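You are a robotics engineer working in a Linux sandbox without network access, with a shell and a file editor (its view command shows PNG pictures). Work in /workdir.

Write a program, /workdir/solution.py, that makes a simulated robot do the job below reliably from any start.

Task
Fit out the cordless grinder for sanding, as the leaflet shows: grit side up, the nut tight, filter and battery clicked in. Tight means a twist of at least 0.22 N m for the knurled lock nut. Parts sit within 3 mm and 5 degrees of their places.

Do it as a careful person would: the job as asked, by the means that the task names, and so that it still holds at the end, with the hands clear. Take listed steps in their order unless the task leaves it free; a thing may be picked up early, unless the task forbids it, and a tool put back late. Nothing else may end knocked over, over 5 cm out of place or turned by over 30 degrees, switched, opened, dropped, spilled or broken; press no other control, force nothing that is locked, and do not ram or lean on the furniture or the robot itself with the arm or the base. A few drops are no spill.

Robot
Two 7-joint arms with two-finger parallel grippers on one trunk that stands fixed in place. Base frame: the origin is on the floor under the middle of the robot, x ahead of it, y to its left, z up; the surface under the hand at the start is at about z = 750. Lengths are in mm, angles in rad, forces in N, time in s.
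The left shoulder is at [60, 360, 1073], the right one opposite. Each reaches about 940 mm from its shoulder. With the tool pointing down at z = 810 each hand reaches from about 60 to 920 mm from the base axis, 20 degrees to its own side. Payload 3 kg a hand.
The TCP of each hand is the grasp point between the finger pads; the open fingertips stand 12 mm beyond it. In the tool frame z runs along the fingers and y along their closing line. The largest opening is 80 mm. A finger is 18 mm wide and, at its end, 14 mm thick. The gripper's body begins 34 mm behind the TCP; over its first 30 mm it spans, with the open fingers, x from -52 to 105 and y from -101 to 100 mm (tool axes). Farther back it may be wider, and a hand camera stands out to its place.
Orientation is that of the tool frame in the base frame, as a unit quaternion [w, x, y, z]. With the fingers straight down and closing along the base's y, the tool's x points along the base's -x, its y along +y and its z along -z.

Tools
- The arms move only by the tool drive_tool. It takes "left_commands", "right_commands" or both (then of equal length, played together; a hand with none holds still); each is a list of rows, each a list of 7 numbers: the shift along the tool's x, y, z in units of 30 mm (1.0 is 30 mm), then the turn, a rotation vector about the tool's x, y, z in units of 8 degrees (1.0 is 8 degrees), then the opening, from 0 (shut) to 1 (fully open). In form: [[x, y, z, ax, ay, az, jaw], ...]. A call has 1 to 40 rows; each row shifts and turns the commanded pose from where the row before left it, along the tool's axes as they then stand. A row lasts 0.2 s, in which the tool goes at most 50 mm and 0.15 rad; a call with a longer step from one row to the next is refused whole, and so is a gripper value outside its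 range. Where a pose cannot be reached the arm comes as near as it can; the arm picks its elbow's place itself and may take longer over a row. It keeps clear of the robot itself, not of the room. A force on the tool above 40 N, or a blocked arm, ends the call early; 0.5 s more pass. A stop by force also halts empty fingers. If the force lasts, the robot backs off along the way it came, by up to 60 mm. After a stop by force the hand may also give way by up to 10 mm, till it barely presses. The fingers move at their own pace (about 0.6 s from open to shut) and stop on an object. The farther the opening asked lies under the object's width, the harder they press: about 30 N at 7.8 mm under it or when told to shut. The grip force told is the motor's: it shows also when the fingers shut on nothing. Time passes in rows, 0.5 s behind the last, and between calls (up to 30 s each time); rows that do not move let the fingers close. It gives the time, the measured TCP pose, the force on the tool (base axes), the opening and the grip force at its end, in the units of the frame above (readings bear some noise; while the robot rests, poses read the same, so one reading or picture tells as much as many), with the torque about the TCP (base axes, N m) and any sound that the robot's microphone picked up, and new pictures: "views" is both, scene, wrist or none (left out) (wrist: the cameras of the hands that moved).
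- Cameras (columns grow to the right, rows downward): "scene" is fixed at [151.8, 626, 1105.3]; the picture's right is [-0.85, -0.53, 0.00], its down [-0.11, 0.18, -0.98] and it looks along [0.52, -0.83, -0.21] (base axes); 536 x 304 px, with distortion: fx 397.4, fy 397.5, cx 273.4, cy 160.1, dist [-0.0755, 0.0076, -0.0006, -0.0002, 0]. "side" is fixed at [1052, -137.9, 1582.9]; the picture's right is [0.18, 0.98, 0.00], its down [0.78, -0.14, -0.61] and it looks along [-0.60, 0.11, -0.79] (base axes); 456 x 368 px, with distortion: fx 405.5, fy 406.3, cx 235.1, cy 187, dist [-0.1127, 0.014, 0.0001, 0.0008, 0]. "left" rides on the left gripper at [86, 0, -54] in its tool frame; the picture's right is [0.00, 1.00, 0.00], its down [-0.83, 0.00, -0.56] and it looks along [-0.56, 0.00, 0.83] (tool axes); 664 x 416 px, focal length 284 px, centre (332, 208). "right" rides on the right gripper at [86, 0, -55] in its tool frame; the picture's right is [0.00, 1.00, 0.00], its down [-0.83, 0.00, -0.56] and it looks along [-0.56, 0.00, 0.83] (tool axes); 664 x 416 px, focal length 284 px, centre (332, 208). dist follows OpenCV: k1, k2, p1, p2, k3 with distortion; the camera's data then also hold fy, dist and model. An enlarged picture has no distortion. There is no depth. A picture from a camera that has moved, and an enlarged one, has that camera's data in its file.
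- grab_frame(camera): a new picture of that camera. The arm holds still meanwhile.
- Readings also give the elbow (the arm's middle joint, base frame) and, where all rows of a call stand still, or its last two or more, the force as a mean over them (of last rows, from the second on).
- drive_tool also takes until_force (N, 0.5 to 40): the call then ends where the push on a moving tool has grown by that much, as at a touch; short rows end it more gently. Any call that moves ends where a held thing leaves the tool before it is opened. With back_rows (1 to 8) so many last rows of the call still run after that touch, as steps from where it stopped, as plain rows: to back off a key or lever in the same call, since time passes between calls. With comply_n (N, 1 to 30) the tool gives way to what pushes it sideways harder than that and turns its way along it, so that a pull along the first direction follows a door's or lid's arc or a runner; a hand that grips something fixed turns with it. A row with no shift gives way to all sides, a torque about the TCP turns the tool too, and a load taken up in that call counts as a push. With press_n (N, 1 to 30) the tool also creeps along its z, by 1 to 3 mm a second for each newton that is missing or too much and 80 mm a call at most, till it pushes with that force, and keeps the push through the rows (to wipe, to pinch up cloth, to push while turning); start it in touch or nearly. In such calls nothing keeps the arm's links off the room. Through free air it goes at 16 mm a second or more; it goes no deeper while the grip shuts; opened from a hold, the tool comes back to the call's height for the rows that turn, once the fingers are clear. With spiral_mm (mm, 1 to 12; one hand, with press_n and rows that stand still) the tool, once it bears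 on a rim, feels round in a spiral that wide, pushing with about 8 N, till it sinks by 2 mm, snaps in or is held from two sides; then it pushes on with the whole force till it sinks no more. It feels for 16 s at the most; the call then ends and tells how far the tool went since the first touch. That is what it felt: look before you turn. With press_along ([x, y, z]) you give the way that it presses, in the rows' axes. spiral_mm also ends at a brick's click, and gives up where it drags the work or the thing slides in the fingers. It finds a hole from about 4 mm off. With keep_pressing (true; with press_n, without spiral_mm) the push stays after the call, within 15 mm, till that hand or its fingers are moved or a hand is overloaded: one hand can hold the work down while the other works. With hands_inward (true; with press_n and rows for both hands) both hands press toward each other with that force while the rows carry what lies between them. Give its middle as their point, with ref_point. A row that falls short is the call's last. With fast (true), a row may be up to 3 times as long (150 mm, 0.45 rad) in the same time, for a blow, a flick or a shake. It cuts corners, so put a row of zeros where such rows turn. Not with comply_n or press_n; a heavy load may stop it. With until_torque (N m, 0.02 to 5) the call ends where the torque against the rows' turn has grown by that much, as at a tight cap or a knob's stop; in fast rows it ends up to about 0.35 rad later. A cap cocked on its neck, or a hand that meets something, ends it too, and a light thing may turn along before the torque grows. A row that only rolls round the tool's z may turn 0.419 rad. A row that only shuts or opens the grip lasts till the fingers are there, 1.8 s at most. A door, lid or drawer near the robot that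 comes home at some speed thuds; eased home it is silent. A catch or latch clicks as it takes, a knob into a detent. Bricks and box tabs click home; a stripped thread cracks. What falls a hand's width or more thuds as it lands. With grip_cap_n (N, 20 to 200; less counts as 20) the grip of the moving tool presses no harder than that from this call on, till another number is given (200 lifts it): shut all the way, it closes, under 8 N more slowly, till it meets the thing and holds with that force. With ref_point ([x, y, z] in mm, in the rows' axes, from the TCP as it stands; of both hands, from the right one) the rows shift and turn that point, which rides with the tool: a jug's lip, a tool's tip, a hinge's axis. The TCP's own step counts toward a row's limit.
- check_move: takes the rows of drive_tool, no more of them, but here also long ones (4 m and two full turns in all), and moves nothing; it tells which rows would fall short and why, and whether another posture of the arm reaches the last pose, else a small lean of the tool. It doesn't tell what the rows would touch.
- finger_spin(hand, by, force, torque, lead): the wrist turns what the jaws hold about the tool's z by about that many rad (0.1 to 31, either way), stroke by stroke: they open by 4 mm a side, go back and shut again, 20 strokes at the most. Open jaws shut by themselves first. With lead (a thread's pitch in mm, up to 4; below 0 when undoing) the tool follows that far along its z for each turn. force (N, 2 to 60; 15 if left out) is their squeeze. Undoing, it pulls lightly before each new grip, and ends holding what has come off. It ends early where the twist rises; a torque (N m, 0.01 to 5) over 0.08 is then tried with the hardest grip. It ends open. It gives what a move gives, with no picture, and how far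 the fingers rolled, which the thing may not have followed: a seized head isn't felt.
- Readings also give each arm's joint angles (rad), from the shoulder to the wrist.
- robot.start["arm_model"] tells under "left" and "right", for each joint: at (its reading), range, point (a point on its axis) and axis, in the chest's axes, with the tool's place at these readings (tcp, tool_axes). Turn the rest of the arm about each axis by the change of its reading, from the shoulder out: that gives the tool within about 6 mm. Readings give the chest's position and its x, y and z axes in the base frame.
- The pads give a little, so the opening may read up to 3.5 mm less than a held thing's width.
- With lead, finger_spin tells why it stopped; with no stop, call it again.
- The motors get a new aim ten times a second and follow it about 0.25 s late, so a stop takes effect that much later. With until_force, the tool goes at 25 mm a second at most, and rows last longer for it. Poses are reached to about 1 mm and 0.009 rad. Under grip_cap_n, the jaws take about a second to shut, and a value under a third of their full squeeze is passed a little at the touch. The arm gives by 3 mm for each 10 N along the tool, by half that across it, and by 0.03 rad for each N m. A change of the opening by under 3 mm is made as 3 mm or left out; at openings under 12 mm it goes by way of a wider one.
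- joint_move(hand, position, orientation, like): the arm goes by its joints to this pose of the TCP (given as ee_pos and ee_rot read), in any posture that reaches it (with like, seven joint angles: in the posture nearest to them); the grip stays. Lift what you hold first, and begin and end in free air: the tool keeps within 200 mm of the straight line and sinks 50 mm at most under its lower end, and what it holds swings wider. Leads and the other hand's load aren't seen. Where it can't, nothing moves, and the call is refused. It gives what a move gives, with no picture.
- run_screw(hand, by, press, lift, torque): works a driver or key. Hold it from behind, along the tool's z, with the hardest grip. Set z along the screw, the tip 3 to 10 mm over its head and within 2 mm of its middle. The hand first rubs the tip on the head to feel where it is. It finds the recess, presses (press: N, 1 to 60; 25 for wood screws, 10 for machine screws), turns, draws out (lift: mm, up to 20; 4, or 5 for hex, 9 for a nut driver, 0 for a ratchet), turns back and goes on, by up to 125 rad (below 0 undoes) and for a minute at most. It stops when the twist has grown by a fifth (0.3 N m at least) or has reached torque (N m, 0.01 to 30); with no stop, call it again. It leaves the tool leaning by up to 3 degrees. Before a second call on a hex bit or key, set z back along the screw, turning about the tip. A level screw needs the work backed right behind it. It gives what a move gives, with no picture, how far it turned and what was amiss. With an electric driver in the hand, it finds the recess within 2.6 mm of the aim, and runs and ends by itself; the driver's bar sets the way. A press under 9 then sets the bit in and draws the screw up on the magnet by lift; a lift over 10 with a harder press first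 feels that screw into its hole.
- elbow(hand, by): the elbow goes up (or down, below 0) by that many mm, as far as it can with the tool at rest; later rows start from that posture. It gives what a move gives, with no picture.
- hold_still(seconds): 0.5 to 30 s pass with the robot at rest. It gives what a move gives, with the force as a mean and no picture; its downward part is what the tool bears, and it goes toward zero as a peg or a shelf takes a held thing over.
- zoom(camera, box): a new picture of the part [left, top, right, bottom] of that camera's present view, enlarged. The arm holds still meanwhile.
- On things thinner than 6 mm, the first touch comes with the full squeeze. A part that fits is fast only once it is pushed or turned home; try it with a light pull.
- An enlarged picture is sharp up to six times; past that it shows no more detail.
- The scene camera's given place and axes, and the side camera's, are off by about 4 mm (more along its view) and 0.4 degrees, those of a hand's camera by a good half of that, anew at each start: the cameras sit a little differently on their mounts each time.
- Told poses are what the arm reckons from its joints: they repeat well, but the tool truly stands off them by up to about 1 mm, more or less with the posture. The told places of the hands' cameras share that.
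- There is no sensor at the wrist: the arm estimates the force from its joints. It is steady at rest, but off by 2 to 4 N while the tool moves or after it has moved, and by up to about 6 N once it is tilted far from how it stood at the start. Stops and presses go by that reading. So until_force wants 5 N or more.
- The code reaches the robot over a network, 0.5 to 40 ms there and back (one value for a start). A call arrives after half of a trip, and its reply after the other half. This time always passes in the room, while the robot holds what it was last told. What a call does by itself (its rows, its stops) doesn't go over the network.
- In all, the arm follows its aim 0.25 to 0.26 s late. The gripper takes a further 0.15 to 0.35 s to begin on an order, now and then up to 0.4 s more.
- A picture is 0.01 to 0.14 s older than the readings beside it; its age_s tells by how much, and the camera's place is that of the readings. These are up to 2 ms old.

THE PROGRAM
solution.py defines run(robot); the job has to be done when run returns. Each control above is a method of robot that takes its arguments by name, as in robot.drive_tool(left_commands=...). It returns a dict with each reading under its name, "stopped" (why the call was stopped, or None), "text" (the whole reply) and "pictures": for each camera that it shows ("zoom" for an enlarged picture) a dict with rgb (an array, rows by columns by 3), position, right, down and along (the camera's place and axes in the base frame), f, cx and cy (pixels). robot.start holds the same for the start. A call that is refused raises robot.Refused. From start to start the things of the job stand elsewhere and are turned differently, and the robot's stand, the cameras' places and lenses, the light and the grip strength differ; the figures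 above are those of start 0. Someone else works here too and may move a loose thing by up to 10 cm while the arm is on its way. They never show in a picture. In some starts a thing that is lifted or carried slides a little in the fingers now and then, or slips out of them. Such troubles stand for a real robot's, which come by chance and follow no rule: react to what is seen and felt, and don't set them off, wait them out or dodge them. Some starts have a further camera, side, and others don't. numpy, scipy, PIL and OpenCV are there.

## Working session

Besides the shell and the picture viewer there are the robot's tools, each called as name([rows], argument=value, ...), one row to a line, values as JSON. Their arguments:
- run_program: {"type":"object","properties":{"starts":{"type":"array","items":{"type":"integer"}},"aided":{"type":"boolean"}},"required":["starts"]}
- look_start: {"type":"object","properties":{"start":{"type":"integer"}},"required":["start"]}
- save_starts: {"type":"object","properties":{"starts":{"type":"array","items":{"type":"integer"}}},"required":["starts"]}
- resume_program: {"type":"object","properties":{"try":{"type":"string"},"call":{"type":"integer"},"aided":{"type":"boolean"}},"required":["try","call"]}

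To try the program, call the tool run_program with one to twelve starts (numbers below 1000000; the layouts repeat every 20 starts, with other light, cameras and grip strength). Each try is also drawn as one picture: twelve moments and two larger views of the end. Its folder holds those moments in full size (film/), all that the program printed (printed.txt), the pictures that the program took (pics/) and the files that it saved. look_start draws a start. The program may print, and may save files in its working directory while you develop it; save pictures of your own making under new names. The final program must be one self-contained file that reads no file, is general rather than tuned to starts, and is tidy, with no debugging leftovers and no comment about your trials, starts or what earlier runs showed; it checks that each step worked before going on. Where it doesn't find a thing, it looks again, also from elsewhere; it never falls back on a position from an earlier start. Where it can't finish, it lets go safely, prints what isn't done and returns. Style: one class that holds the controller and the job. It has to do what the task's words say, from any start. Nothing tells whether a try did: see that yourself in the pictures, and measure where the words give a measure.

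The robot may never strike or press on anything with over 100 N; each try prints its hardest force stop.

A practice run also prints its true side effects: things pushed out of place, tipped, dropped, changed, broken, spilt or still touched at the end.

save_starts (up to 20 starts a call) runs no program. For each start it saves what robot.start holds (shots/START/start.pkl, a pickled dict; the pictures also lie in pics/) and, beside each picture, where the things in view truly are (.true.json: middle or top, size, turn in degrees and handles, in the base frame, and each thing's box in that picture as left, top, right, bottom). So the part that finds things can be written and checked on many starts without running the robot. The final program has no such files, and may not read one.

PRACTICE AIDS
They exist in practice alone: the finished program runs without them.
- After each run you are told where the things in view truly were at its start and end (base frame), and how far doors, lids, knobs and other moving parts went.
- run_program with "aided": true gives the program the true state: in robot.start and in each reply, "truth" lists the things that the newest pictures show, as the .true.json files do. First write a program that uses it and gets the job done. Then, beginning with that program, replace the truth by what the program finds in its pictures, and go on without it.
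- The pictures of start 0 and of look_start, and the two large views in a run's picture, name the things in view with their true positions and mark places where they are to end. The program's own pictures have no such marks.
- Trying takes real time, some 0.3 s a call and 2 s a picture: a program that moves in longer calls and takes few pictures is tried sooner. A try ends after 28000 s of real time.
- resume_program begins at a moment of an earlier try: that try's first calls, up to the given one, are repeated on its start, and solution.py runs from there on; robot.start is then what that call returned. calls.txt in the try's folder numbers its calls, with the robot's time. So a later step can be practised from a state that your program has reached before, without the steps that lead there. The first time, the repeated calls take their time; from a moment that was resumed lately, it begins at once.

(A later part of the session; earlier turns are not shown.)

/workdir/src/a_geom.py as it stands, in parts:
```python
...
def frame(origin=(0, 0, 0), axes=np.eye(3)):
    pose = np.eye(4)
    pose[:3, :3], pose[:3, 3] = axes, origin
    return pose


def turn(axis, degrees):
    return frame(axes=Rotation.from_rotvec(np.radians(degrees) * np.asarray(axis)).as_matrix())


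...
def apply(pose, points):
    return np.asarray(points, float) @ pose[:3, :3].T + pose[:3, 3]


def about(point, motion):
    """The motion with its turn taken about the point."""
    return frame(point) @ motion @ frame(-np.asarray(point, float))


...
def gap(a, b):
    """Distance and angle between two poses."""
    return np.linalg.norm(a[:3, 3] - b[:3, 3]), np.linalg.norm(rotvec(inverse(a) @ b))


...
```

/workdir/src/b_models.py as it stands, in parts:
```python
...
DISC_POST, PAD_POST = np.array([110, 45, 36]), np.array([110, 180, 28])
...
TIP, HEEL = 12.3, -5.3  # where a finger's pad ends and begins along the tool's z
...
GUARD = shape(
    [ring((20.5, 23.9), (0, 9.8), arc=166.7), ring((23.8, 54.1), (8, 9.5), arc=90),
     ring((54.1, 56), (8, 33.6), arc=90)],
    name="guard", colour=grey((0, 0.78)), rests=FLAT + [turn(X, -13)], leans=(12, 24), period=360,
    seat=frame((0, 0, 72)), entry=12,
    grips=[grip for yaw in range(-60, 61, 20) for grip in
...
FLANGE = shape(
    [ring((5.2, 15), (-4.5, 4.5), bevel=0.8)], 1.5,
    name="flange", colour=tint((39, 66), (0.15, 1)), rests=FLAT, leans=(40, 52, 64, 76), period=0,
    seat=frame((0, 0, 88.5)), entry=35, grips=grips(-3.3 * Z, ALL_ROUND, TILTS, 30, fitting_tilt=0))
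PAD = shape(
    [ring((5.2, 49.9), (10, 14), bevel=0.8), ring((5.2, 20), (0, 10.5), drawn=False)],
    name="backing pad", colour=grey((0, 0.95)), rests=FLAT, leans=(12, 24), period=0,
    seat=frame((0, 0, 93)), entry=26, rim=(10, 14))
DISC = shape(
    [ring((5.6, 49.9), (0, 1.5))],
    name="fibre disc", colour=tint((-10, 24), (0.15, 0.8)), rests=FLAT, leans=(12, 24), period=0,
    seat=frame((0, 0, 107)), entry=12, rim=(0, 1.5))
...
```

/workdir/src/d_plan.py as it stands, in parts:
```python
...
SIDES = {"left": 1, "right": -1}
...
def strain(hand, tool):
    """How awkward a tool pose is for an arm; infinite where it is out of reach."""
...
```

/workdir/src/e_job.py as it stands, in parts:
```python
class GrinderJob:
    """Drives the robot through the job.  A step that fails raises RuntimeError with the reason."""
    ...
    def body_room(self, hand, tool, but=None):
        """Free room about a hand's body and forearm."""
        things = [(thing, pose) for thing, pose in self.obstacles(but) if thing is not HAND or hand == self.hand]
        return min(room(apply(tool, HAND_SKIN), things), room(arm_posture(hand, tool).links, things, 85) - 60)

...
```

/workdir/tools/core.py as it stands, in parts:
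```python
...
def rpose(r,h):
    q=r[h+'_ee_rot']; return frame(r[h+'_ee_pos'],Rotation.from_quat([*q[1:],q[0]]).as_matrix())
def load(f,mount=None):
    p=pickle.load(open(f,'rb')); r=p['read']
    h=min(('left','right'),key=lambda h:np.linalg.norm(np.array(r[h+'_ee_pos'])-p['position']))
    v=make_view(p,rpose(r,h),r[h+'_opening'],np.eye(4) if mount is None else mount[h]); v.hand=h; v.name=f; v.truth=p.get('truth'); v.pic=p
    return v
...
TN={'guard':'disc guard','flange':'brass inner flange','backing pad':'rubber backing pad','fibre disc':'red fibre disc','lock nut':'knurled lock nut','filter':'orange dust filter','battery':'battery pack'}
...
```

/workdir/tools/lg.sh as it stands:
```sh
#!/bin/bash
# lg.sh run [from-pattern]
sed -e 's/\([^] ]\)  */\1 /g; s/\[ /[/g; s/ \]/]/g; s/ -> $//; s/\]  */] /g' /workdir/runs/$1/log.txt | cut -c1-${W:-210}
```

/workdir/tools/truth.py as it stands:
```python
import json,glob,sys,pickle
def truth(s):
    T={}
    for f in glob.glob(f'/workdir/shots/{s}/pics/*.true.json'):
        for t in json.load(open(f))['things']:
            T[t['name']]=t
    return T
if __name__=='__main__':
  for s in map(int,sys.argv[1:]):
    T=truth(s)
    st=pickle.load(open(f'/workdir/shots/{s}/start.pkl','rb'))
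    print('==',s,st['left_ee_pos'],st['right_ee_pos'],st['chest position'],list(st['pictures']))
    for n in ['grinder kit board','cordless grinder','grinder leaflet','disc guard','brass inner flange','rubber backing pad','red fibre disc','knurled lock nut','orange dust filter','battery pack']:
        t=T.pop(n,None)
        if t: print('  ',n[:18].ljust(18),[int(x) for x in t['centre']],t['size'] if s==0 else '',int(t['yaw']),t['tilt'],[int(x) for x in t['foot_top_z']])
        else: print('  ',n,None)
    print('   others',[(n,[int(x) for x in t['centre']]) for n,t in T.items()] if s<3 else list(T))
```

```bash
cd /workdir && tools/lg.sh 012_start13 | tail -32
```

```text
[31] sight_kit view -> moved [0.24 -0.06 -0.21] kit <[605.2 -79.8 767.8] [-0. -0.1 -0.]>
[34] * left {'until_force': 7} [-0.1 55.2 97.7] F [-1. 0.2 3.1] o 4.2 
[34] sight_held -> in hand <[0.6 -55.6 25.9] [1. -180. 0.7]> at <[0. -0.6 72.4] [-0.1 -0. 0.]> m0.94
[35] height_over <[0. 0. 72.] [0. 0. 0.]> -> 0.39
[37] * left {'until_force': 9} [-0.4 55.5 97.9] F [-0.5 3.1 2.8] o 4.2 
[37] sight_held -> in hand <[0.4 -55.5 25.7] [-0.8 180. -0.5]> at <[0.2 -0. 72.5] [0. -0.1 0.4]> m0.94
[39] * left {'until_force': 9} [0.3 55.4 97.9] F [-2.3 7.8 2.] o 4.2 
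[39] sight_held -> in hand <[0.5 -55.7 26.] [0.9 -180. 0.7]> at <[0.2 -0.4 72.2] [0.1 0.1 -0.1]> m0.94
[41] * left {'until_force': 9} [0.6 54.4 98.3] F [-1.8 12.2 2.3] o 4.2 
[41] sight_held -> in hand <[0.8 -55.3 26.1] [-1.2 180. -1.1]> at <[0.4 -1. 72.5] [0.4 0. -0.2]> m0.95
[43] * left {'until_force': 9} [-0.1 54.3 98.1] F [0.3 9.4 1.4] o 4.2 
[43] sight_held -> in hand <[0.5 -55.3 26.4] [0.8 -180. 1.3]> at <[0.3 -1.3 72.3] [0.1 -0.1 0.3]> m0.94
[45] * left {'until_force': 9} [0.3 54.4 97.9] F [-1.3 7. 0.1] o 4.2 
[45] sight_held -> in hand <[0.7 -55.2 26.2] [1.1 -179.9 1.3]> at <[0.4 -1.1 72.4] [0. 0. -0.]> m0.94
[47] * left {'until_force': 9} [1.5 54.2 97.9] F [-5.9 7.4 0.] o 4.2 
[47] sight_held -> in hand <[1.3 -55.2 25.9] [2.2 -179.9 1.1]> at <[0.5 -1.2 72.6] [0.1 0.2 -1.]> m0.94
[49] * left {'until_force': 9} [0.4 54.3 98.6] F [-1.7 4.2 -2.1] o 4.2 
[49] sight_held -> in hand <[0.6 -55.3 26.3] [1.2 -179.8 1.]> at <[0.5 -1.2 72.9] [0.1 0. -0.2]> m0.95
[51] * left {'until_force': 9} [-0.1 54.3 98.7] F [-0.3 1.6 -1.3] o 4.2 
[51] sight_held -> in hand <[0.8 -55.6 25.9] [1.2 -179.8 1.]> at <[0.2 -1.4 73.2] [0.2 0.1 0.3]> m0.94
[53] * left {'until_force': 9} [0. 55.7 99.2] F [0.5 -4.6 -2.] o 4.2 
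[53] sight_held -> in hand <[0.6 -55.3 25.9] [0.9 -179.8 0.8]> at <[0.3 0.1 74.1] [-0.3 -0.2 0.1]> m0.94
[55] * left {'until_force': 9} [0. 55.7 99.1] F [1.3 -7.2 -1.8] o 4.2 
[55] sight_held -> in hand <[0.4 -55.3 25.8] [0.7 -179.8 0.7]> at <[0.2 0. 74.1] [-0.4 0. 0.]> m0.95
[57] * left {'until_force': 9} [0. 55.8 98.7] F [2.5 -10. -2.] o 4.2 
[57] sight_held -> in hand <[0.6 -55.5 25.8] [0.7 -179.8 0.6]> at <[0. -0.2 74.] [-0.7 -0. 0.]> m0.95
[58] release -> (6s)
[59] * left [0. 55.9 98.5] F [0.5 -0.4 -0.1] o 18.2 
[61] sight_kit -> moved [-0.23 -0.96 0.14] kit <[605. -80.8 768.] [-0. -0.1 0.]>
[62] sight guard <[0. 0. 72.] [0. 0. 0.]> [4,4,4,4] -> <[0.4 0.8 72.4] [-0.8 -0.1 0.]> m0.92 n349
[64] sight guard <[0. 0. 72.] [0. 0. 0.]> [4,4,4,4] -> <[0.4 0.7 72.5] [-0.8 -0.1 0.]> m0.92 n354
[65] real 155 s, in calls 144
```

```bash
cd /workdir && head -22 runs/012_start13/calls.txt | cut -c1-150; wc -l runs/012_start13/calls.txt; cat > /tmp/a.py <<'E'
exec(open('/workdir/tools/core.py').read())
st,log=pickle.load(open('runs/010_start14/rec.pkl','rb')); read=dict(st)
cmd={h:rpose(read,h) for h in SIDES}
for i,(n,k,r) in enumerate(log):
    if isinstance(r,str): continue
    if n=='drive_tool':
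        h='left' if 'left_commands' in k else 'right'
        a=rpose(read,h); c=a.copy()
        for row in k[h+'_commands']:
            s=frame(np.array(row[:3])*30)@turn(np.array(row[3:6]),8); c=c@s; cmd[h]=cmd[h]@s
        b=rpose(r,h)
        if 20<i<110: print(i,h[0],len(k[h+'_commands']),'move',(c-a)[:3,3].round(1),'err',(b-c)[:3,3].round(1),'%.1f'%gap(b,c)[1],'acc',(b-cmd[h])[:3,3].round(1),'%.1f'%gap(b,cmd[h])[1],'S' if r['stopped'] else '')
        if r['stopped'] or gap(b,cmd[h])[0]>3: cmd[h]=b
    read.update(r)
print([r['stopped'] for n,k,r in log if not isinstance(r,str) and r['stopped']][:1])
E
python3 /tmp/a.py | sed -e 's/  */ /g'
```

```text
1 1.5 s drive_tool
2 1.6 s grab_frame
3 1.8 s grab_frame
4 2.8 s drive_tool
5 2.8 s grab_frame
6 3.0 s grab_frame
7 6.3 s check_move
8 8.0 s drive_tool
9 8.0 s check_move
10 9.3 s drive_tool
11 9.4 s grab_frame
12 9.4 s zoom
13 11.7 s zoom
14 13.7 s check_move
15 15.2 s drive_tool
16 15.3 s grab_frame
17 15.3 s zoom
18 17.3 s drive_tool
19 19.8 s drive_tool
20 21.3 s drive_tool
21 22.6 s drive_tool
22 22.6 s zoom
65 runs/012_start13/calls.txt
24 l 8 move [-202.6 141. 142.9] err [ 0.3 -0.4 -1.2] 0.2 acc [-0.4 -0.2 -1.2] 0.2 
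26 r 7 move [ 162.2 159.3 -141.3] err [-0.9 1. 0.2] 0.3 acc [-0.4 1.1 -0.5] 0.4 
32 r 7 move [-161.5 -160.6 142.3] err [-0.2 -1.6 -1. ] 0.4 acc [-0.3 0.2 -0.5] 0.1 
34 l 19 move [ 293. -179.7 -310.6] err [1.1 0.7 1. ] 0.3 acc [-0. 0.1 -0.2] 0.1 
37 l 3 move [0. 0. 0.] err [0. 0.2 0. ] 0.0 acc [-0. 0.3 -0.2] 0.1 
38 l 10 move [ -3.1 -2.1 -45.4] err [-0. -0.3 0.8] 0.2 acc [-0. 0.1 0.6] 0.2 
39 l 3 move [0. 0. 0.] err [ 0.1 0.1 -0.3] 0.0 acc [0.1 0.2 0.3] 0.2 
40 l 4 move [ 0. 0. 25.] err [-0.3 -0.3 -0.5] 0.2 acc [-0.1 -0.1 -0.2] 0.2 
43 l 6 move [ 0. -0. 146.5] err [-0.2 0.3 -0. ] 0.2 acc [-0.3 0.5 -0.2] 0.2 
44 l 9 move [ -33.9 -138.7 0. ] err [ 0.6 0.6 -0.5] 0.4 acc [ 0.5 1. -0.5] 0.3 
45 l 9 move [ -34.7 -138.9 0.5] err [ 0.5 -1. 0.7] 0.4 acc [ 0.4 0.2 -0.1] 0.2 
46 l 3 move [ -0.5 1. -70.7] err [-0.8 0.7 -0.1] 0.1 acc [-0.3 0.8 -0.2] 0.2 
49 l 2 move [ 1.6 0.1 -12.9] err [ 0.8 -0.4 0.3] 0.5 acc [0.6 0.3 0. ] 0.4 
52 l 1 move [-0.6 0.7 -0.9] err [-0.2 0.9 -0.3] 0.1 acc [ 0.4 1.3 -0.3] 0.3 
53 l 8 move [ 0.2 -1. -15.2] err [-0.1 -0.2 -0. ] 0.2 acc [ 0.4 1. -0.3] 0.3 
55 l 3 move [0. 0. 0.] err [ 0. 0. -0.1] 0.1 acc [ 0.4 1. -0.4] 0.2 
56 l 4 move [-0.3 0.4 45. ] err [-0.2 -0.1 0.1] 0.0 acc [ 0.1 0.9 -0.3] 0.2 
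60 l 1 move [ 0. 0. 30.] err [ 0.1 0.4 -0.1] 0.1 acc [ 0.1 1.3 -0.4] 0.1 
61 l 6 move [-67.8 -80.4 0.1] err [0.5 0.5 0.1] 0.3 acc [ 0.7 1.6 -0.3] 0.2 
62 l 6 move [-68.1 -80.4 -0.1] err [ 0.2 -1. -0.2] 0.2 acc [ 0.7 0.9 -0.5] 0.2 
63 l 3 move [ -0.2 1. -114.4] err [ 0. -0.9 -0.5] 0.3 acc [ 0.7 0.3 -1. ] 0.3 
66 l 3 move [0. 0. 0.] err [0. 0.1 0.7] 0.5 acc [ 0.7 0.4 -0.3] 0.2 
67 l 10 move [ 1.3 0. -45.7] err [0.4 0.4 0. ] 0.4 acc [ 1. 0.7 -0.3] 0.4 
68 l 3 move [0. 0. 0.] err [0. 0. 0.1] 0.0 acc [ 1. 0.7 -0.2] 0.4 
69 l 4 move [ 0. -0. 25.] err [-1. -0.7 -0.5] 0.0 acc [-0. 0. -0.7] 0.4 
72 l 5 move [ 0. -0. 112.1] err [0.8 0.6 0.7] 0.1 acc [0.5 0.8 0. ] 0.5 
73 l 4 move [57.2 54.7 -0.7] err [ 0.3 -0.6 -0.6] 0.4 acc [ 0.4 0.7 -0.5] 0.2 
74 l 4 move [57.7 55.8 0.6] err [-0.2 -0.4 0. ] 0.3 acc [ 0. 0.4 -0.3] 0.4 
77 l 2 move [ 0.6 -0.3 -14.7] err [-0.5 0.9 -0.9] 0.4 acc [-0.4 1.3 -1.1] 0.5 
80 l 1 move [ 0.6 -1.4 1. ] err [ 0.5 -0.1 0.3] 0.3 acc [ 0.1 1.1 -0.8] 0.3 
83 l 1 move [-0.2 0.3 -1.3] err [0.3 0.1 0.1] 0.1 acc [ 0.4 1.3 -0.7] 0.2 
84 l 20 move [ -0.4 -0.2 -38.6] err [ 0.4 -0. 1.5] 0.1 acc [0.9 1.2 0.8] 0.2 
86 l 3 move [0. 0. 0.] err [-0.2 0.1 -0.9] 0.1 acc [ 0.7 1.3 -0.1] 0.3 
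87 l 4 move [-0.1 0.5 45. ] err [ 0.1 -0.2 -0.1] 0.0 acc [ 0.7 1.3 -0.2] 0.3 
91 l 15 move [-206. 508.4 240.2] err [-2. -2.3 1.3] 0.5 acc [-1.6 0.2 -1.7] 0.4 
92 l 1 move [ 2. 2.3 -1.3] err [0.5 0.1 0.5] 0.4 acc [-1.1 0.3 -1.2] 0.2 
94 r 12 move [ 310.1 146.4 -288.1] err [ 1. -1.1 1.2] 0.3 acc [ 0.2 -0.7 0.4] 0.2 
97 r 3 move [0. 0. 0.] err [0. 1.8 0. ] 0.0 acc [0.2 1.1 0.4] 0.2 
98 r 10 move [ -1.3 -0.2 -45.4] err [-0.3 -0.6 -0.3] 0.5 acc [0. 0.6 0. ] 0.3 
99 r 3 move [0. 0. 0.] err [ 0.1 -0.3 0.2] 0.5 acc [0.1 0.3 0.2] 0.3 
100 r 4 move [-0. -0. 25.] err [-0.3 0.5 -0.8] 0.1 acc [-0.3 0.8 -0.6] 0.3 
103 r 4 move [-0. 0. 91.5] err [0.6 0.3 0. ] 0.6 acc [-0.1 0.8 -0.5] 0.3 
104 r 6 move [-52.6 127.2 -0. ] err [-0.4 -0. 0.5] 0.1 acc [-0.3 0.9 -0.2] 0.2 
105 r 6 move [-51.7 127.5 -0.5] err [-0.7 -0.5 0.2] 0.3 acc [-0.7 0.4 -0.1] 0.2 
106 r 2 move [ 0.7 0.5 -30.2] err [ 0.5 -0. 0.2] 0.1 acc [-0.3 0.5 0.1] 0.1 
109 r 2 move [ -0.9 0.8 -13.7] err [-0.3 0.1 -0. ] 0.2 acc [-0.6 0.6 0.1] 0.2 
["stopped in row 18 (right hand): the force on the tool changed by as much as was asked; the commanded pose now lies on the row's line, as far along as the tool got"]
```

```bash
cd /workdir && cat tools/truth.py && cat > /tmp/a.py <<'E'
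exec(open('/workdir/tools/core.py').read())
for s in range(20):
    T=truth(s); b=np.array(T['grinder kit board']['centre'])-(115,95,17)
    print(s,b.astype(int)[:2],*['%s(%d,%d,t%d,y%d)'%(n[:3] if n!='lock nut' else 'nut',*(np.array(T[TN[n]]['centre'])-b)[:2],T[TN[n]]['tilt'],T[TN[n]]['yaw']) for n in('guard','flange','lock nut','battery') if TN[n] in T])
E
python3 /tmp/a.py; python3 - <<'E'
import pickle
s=pickle.load(open('/workdir/shots/0/start.pkl','rb'))
print(s['arm_model']['right'])
E
```

```text
import json,glob,sys,pickle
def truth(s):
    T={}
    for f in glob.glob(f'/workdir/shots/{s}/pics/*.true.json'):
        for t in json.load(open(f))['things']:
            T[t['name']]=t
    return T
if __name__=='__main__':
  for s in map(int,sys.argv[1:]):
    T=truth(s)
    st=pickle.load(open(f'/workdir/shots/{s}/start.pkl','rb'))
    print('==',s,st['left_ee_pos'],st['right_ee_pos'],st['chest position'],list(st['pictures']))
    for n in ['grinder kit board','cordless grinder','grinder leaflet','disc guard','brass inner flange','rubber backing pad','red fibre disc','knurled lock nut','orange dust filter','battery pack']:
        t=T.pop(n,None)
        if t: print('  ',n[:18].ljust(18),[int(x) for x in t['centre']],t['size'] if s==0 else '',int(t['yaw']),t['tilt'],[int(x) for x in t['foot_top_z']])
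        else: print('  ',n,None)
    print('   others',[(n,[int(x) for x in t['centre']]) for n,t in T.items()] if s<3 else list(T))
0 [ 605 -180] gua(105,327,t0,y-90) fla(-139,158,t56,y73) nut(37,-139,t0,y103) bat(-29,362,t90,y100)
1 [ 605 -180] gua(83,444,t14,y152) fla(-156,-130,t0,y130) nut(87,-43,t0,y76) bat(-33,417,t105,y90)
{'at': [0.12392, -0.32899, 0.14434, 2.41222, 0.05358, 1.05575, 0.2344], 'range': [[-2.86234, 2.86234], [-1.72788, 1.72788], [-2.86234, 2.86234], [0.10472, 3.03687], [-2.86234, 2.86234], [-0.57596, 3.12414], [-3.64774, 2.07694]], 'point': [[60.0, -360.0, 0.0], [60.0, -360.0, 0.0], [-41.3, -372.6, 299.1], [33.9, -351.3, 325.4], [397.4, -260.0, 208.0], [397.4, -260.0, 208.0], [483.0, -239.5, 101.0]], 'axis': [[0.0, 0.0, 1.0], [-0.1237, 0.9923, 0.0], [-0.3206, -0.0399, 0.9464], [-0.2575, 0.9652, -0.0465], [0.8465, 0.2021, -0.4926], [-0.2321, 0.9727, 0.0002], [0.0, 0.0002, -1.0]], 'slides': [False, False, False, False, False, False, False], 'tcp': [483.0, -239.5, 1.0], 'tool_axes': [[-1.0, 0.0002, 0.0], [0.0002, 1.0, 0.0002], [0.0, 0.0002, -1.0]]}Traceback (most recent call last):
  File "/tmp/a.py", line 3, in <module>
    T=truth(s); b=np.array(T['grinder kit board']['centre'])-(115,95,17)
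                           ~^^^^^^^^^^^^^^^^^^^^^
KeyError: 'grinder kit board'
```

```bash
cd /workdir && cat > /tmp/a.py <<'E'
exec(open('/workdir/tools/core.py').read())
import os
print(sorted(map(int,os.listdir('shots'))))
for s in range(20):
    T={}
    for k in (s,s+20,s+40): T.update(truth(k))
    b=np.array(T['red fibre disc']['centre'])-(110,45,37) if 'red fibre disc' in T else np.array(T['cordless grinder']['centre'])-(-1,109,65)
    print(s,b.astype(int)[:2],*['%s(%d,%d,t%d,y%d)'%(n[:3] if n!='lock nut' else 'nut',*(np.array(T[TN[n]]['centre'])-b)[:2],T[TN[n]]['tilt'],T[TN[n]]['yaw']) for n in('guard','flange','lock nut','battery') if TN[n] in T])
E
python3 /tmp/a.py
```

```text
[0, 1, 2, 3, 4, 5, 6, 7, 8, 9, 10, 11, 12, 13, 14, 15, 16, 17, 18, 19, 20, 21, 22, 23, 24, 25, 26, 27, 28, 29, 30, 31, 32, 33, 34, 35, 36, 37, 38, 39]
0 [ 605 -180] gua(105,327,t0,y-90) fla(-139,159,t56,y73) nut(37,-139,t0,y103) bat(-29,362,t90,y100)
1 [ 605 -180] gua(83,444,t14,y152) fla(-156,-130,t0,y130) nut(87,-43,t0,y76) bat(-33,417,t105,y90)
2 [605 -30] gua(105,327,t0,y-90) fla(-84,-162,t0,y108) nut(25,-106,t0,y57) bat(42,432,t83,y90)
3 [655  20] gua(71,355,t0,y-165) fla(-100,187,t0,y3) nut(33,-108,t0,y-112) bat(-40,327,t0,y-90)
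4 [ 605 -180] gua(105,327,t0,y-90) fla(-66,156,t0,y80) nut(71,-31,t0,y2) bat(-10,431,t90,y80)
5 [655 -80] gua(31,442,t14,y64) fla(-156,-58,t180,y157) nut(27,-95,t0,y-51) bat(-40,327,t0,y-90)
6 [ 605 -180] gua(87,427,t14,y-5) fla(-68,218,t0,y-94) nut(71,-45,t0,y58) bat(-5,457,t90,y93)
7 [ 605 -180] gua(105,327,t0,y-90) fla(-162,-168,t0,y110) nut(113,-48,t0,y-110) bat(-11,377,t90,y107)
8 [605 -30] gua(105,327,t0,y-90) fla(-164,177,t0,y-28) nut(-34,-69,t0,y-23) bat(47,435,t90,y60)
9 [605 -80] gua(58,376,t0,y-180) fla(-162,70,t0,y172) nut(31,-78,t0,y147) bat(-40,349,t90,y-141)
10 [ 655 -130] gua(105,327,t0,y-90) fla(-148,33,t0,y177) nut(-35,-97,t0,y-78) bat(-21,411,t113,y90)
11 [ 605 -130] gua(105,327,t0,y-90) fla(-53,-164,t0,y109) nut(5,-120,t0,y-90) bat(87,424,t80,y90)
12 [ 605 -180] gua(-25,419,t10,y93) fla(-114,-99,t0,y-45) nut(35,-72,t0,y-164) bat(-40,327,t0,y-90)
13 [605 -80] gua(105,327,t0,y-90) fla(-167,-95,t0,y7) nut(15,-82,t0,y-69) bat(-40,327,t0,y-90)
14 [ 605 -130] gua(67,363,t0,y148) fla(-116,-108,t0,y59) nut(28,-70,t0,y155) bat(-40,327,t0,y-90)
15 [ 655 -130] gua(7,423,t24,y-92) fla(-162,68,t0,y-47) nut(5,-120,t0,y-90) bat(-1,318,t90,y-159)
16 [ 655 -130] gua(68,352,t0,y-156) fla(-87,-41,t0,y-61) nut(-14,-86,t0,y93) bat(-40,327,t0,y-90)
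17 [ 605 -180] gua(105,327,t0,y-90) fla(-168,-12,t0,y162) nut(23,-100,t0,y169) bat(13,430,t90,y82)
18 [655  20] gua(105,327,t0,y-90) fla(-145,48,t0,y-55) nut(-23,-84,t0,y-170) bat(3,342,t90,y166)
19 [605 -80] gua(105,327,t0,y-90) fla(-101,-143,t0,y-132) nut(-20,-86,t0,y29) bat(-24,364,t90,y10)
```

```bash
cd /workdir && cat > tools/fake.py <<'E'
exec(open('/workdir/tools/core.py').read())
def layout(s):
    T={}
    for k in (s,s+20): T.update(truth(k))
    b=np.array(T['red fibre disc']['centre'])-(110,45,37) if 'red fibre disc' in T else np.array(T['cordless grinder']['centre'])-(-1,109,65)
    class R: start={'left_ee_pos':[400,380,1150],'right_ee_pos':[400,-380,1150],'left_ee_rot':[0,0,1,0],'right_ee_rot':[0,0,1,0],'left_opening':80,'right_opening':80}
    j=GrinderJob(R); j.kit=frame((*b[:2],768))
    c=lambda n:np.array(T[TN[n]]['centre'])-j.kit[:3,3]
    j.places={'guard':GUARD.seat,'flange':FLANGE.seat,PAD.name:frame(PAD_POST),DISC.name:frame(DISC_POST),'lock nut':frame(c('lock nut')),'filter':frame((105,-105,0)),
      'battery':frame(c('battery'))@(turn(X,90) if T[TN['battery']]['tilt']>45 else np.eye(4))}
    return j
E
cat > /tmp/a.py <<'E'
exec(open('/workdir/tools/fake.py').read())
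LEVEL=frame(axes=np.column_stack([Y,Z,X]))
def rim_grip(part,lift,slope,opening,depth=9):
    rim=apply(about(13*X,turn(Y,lift)),(-50,0,part.rim[0]))
    return frame(rim)@turn(Y,slope)@LEVEL@frame((0,opening/2,depth-TIP))
for s in (0,2,3,13,15):
  j=layout(s); print('==',s,j.kit[:2,3])
  for part in (PAD,DISC):
    for h in SIDES:
      j.hand=h
      for flip in (0,180):
        o=[]
        for yaw in range(-120,135,15):
            for slope in range(36,73,4):
                t=j.kit@j.places[part.name]@turn(Z,yaw)@rim_grip(part,20,slope,12)@turn(Z,flip)
                if strain(h,t)<99 and j.body_room(h,t)>4: o.append('%d:%d/%.0f'%(yaw,slope,strain(h,t))); break
        p=[]
        for yaw in range(15,170,15):
            t=j.kit@frame(6*Z)@part.seat@turn(Z,yaw)@rim_grip(part,*((0,0) if part is PAD else (10,10)),4)@turn(Z,flip)
            if strain(h,t)<99: p.append('%d:%.0f/%.0f'%(yaw,j.body_room(h,t,part),strain(h,t)))
        if o and p: print(part.name[:3],h[0],flip,'pick',*o,'| put',*p)
    j.places[PAD.name]=PAD.seat
E
python3 /tmp/a.py
```

```text
== 0 [ 605. -180.]
bac l 0 pick -120:72/5 -105:60/4 -90:48/4 -75:44/4 -60:44/4 -45:44/6 -30:56/4 75:72/3 | put 15:10/0 30:10/2
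bac l 180 pick -120:68/1 -105:40/0 -90:36/0 -75:36/0 -60:40/0 -45:44/3 -30:56/5 75:72/4 | put 15:10/1 30:10/3
bac r 0 pick -75:60/6 -60:40/4 -45:44/1 -30:56/2 75:72/0 90:64/0 105:60/0 120:68/1 | put 15:10/0 30:10/0 45:10/0 60:10/0 75:10/0 90:0/0 105:-2/0 120:-1/0 135:-2/4
bac r 180 pick -75:60/5 -60:40/3 -45:44/0 -30:56/0 75:72/1 90:64/2 105:60/4 120:72/5 | put 15:10/2 30:10/3 45:10/4
fib l 0 pick -105:64/6 -90:60/1 -75:52/1 | put 15:25/0 30:25/1
fib l 180 pick -105:52/3 -90:60/0 -75:52/0 | put 15:25/1 30:25/2
fib r 0 pick -105:64/4 -90:60/2 -75:52/1 120:72/0 | put 15:25/0 30:25/0 45:25/0 60:25/0 75:25/0 90:25/0 105:19/0 120:-0/0 135:-4/2
fib r 180 pick -120:72/3 -105:60/4 -90:60/1 -75:52/0 90:68/3 105:72/4 | put 15:25/2 30:25/3
== 2 [605. -30.]
bac l 0 pick -90:60/4 -75:56/3 -60:52/3 -45:48/5 -30:56/5 75:72/0 90:64/0 105:60/3 120:68/4 | put 15:10/0 30:10/0 45:10/0 60:10/3
bac l 180 pick -120:68/0 -105:40/0 -90:36/0 -75:36/0 -60:36/0 -45:44/1 -30:56/4 75:72/1 90:64/1 105:60/4 120:72/3 | put 15:10/1 30:10/1 45:10/1 60:10/4
bac r 0 pick -30:56/7 75:72/1 90:64/2 105:60/4 | put 15:10/1 30:10/0 45:10/0 60:10/0 75:10/0 90:-2/0 105:-2/0 120:-1/0 135:-2/4
bac r 180 pick -30:56/4 75:72/2 90:64/2 105:60/6 | put 15:10/1 30:10/2 45:10/3
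fib l 0 pick -105:64/3 -90:60/3 -75:52/3 | put 15:25/0 30:25/0 45:25/0 60:25/2
fib l 180 pick -120:72/1 -105:52/0 -90:60/0 -75:52/0 90:72/6 | put 15:25/1 30:25/1 45:25/1 60:25/2
fib r 0 pick -75:68/6 120:72/2 | put 15:25/1 30:25/0 45:25/0 60:25/0 75:25/0 90:22/0 105:19/0 120:-0/0 135:-4/2
fib r 180 pick -75:68/5 90:68/2 105:64/3 | put 15:25/0 30:25/2 45:25/3
== 3 [655.  20.]
bac l 0 pick -90:60/4 -75:52/4 -60:48/4 -45:56/1 -30:56/3 75:72/0 90:64/2 105:64/5 120:72/5 | put 15:10/0 30:10/0 45:10/0 60:10/2
bac l 180 pick -120:68/2 -105:40/2 -90:36/0 -75:36/0 -60:44/0 -45:56/0 -30:56/3 75:72/1 90:64/2 105:64/5 120:72/6 | put 15:10/1 30:10/1 45:10/1 60:10/3
fib l 0 pick -105:64/5 -90:60/3 -75:52/3 | put 15:25/0 30:25/0 45:25/0 60:25/1
fib l 180 pick -120:72/4 -105:52/2 -90:60/0 -75:52/0 | put 15:25/1 30:25/1 45:25/1 60:25/1
fib r 180 pick 90:68/3 105:64/7 | put 15:25/0 30:25/2
== 13 [605. -80.]
bac l 0 pick -105:68/4 -90:56/4 -75:52/4 -60:48/4 -45:56/3 -30:56/5 75:72/0 90:64/2 105:64/5 120:72/5 | put 15:10/0 30:10/0 45:10/1
bac l 180 pick -120:68/0 -105:40/0 -90:36/0 -75:36/0 -60:44/0 -45:56/2 -30:56/4 75:72/1 90:64/3 105:64/5 120:72/5 | put 15:10/1 30:10/1 45:10/1
bac r 0 pick -45:56/6 -30:56/3 75:72/0 90:64/0 105:60/2 120:72/5 | put 15:10/0 30:10/0 45:10/0 60:10/0 75:5/0 90:-2/0 105:-2/0 120:-1/0 135:-2/4
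bac r 180 pick -45:56/4 -30:56/1 75:72/1 90:64/1 105:60/5 120:72/8 | put 15:10/1 30:10/2 45:10/3
fib l 0 pick -105:64/3 -90:60/2 -75:52/2 | put 15:25/0 30:25/0 45:25/0
fib l 180 pick -120:72/2 -105:52/0 -90:60/0 -75:52/0 | put 15:25/1 30:25/1 45:25/1
fib r 0 pick -90:68/5 -75:52/5 120:72/0 | put 15:25/1 30:25/0 45:25/0 60:25/0 75:25/0 90:23/0 105:19/0 120:-0/0 135:-4/2
fib r 180 pick -90:68/5 -75:52/4 90:68/2 105:64/4 | put 15:25/1 30:25/2
== 15 [ 655. -130.]
bac l 0 pick -105:60/5 -90:48/4 -75:44/4 -60:64/1 -45:64/1 -30:56/4 75:72/5 | put 15:10/0 30:10/1
bac l 180 pick -120:68/5 -105:40/3 -90:36/0 -75:36/0 -60:64/0 -45:64/0 -30:56/3 75:72/5 | put 15:10/1 30:10/1
bac r 0 pick -45:64/7 -30:56/4 75:72/1 90:64/2 105:60/5 | put 15:10/0 30:10/0 45:10/0 60:10/0 75:-1/0 90:-2/0 105:-2/0 120:-1/2
bac r 180 pick -45:64/5 -30:56/1 75:72/1 90:64/3 105:60/7 | put 15:10/1 30:10/3
fib l 0 pick -90:60/4 -75:52/1 | put 15:25/0 30:25/0
fib l 180 pick -90:60/3 -75:52/0 | put 15:25/1 30:25/1
fib r 0 pick -75:52/6 120:72/3 | put 15:25/0 30:25/0 45:25/0 60:25/0 75:22/0 90:22/0 105:19/0 120:-0/1
fib r 180 pick -75:52/5 90:68/2 105:64/5 | put 15:25/1 30:25/3
```

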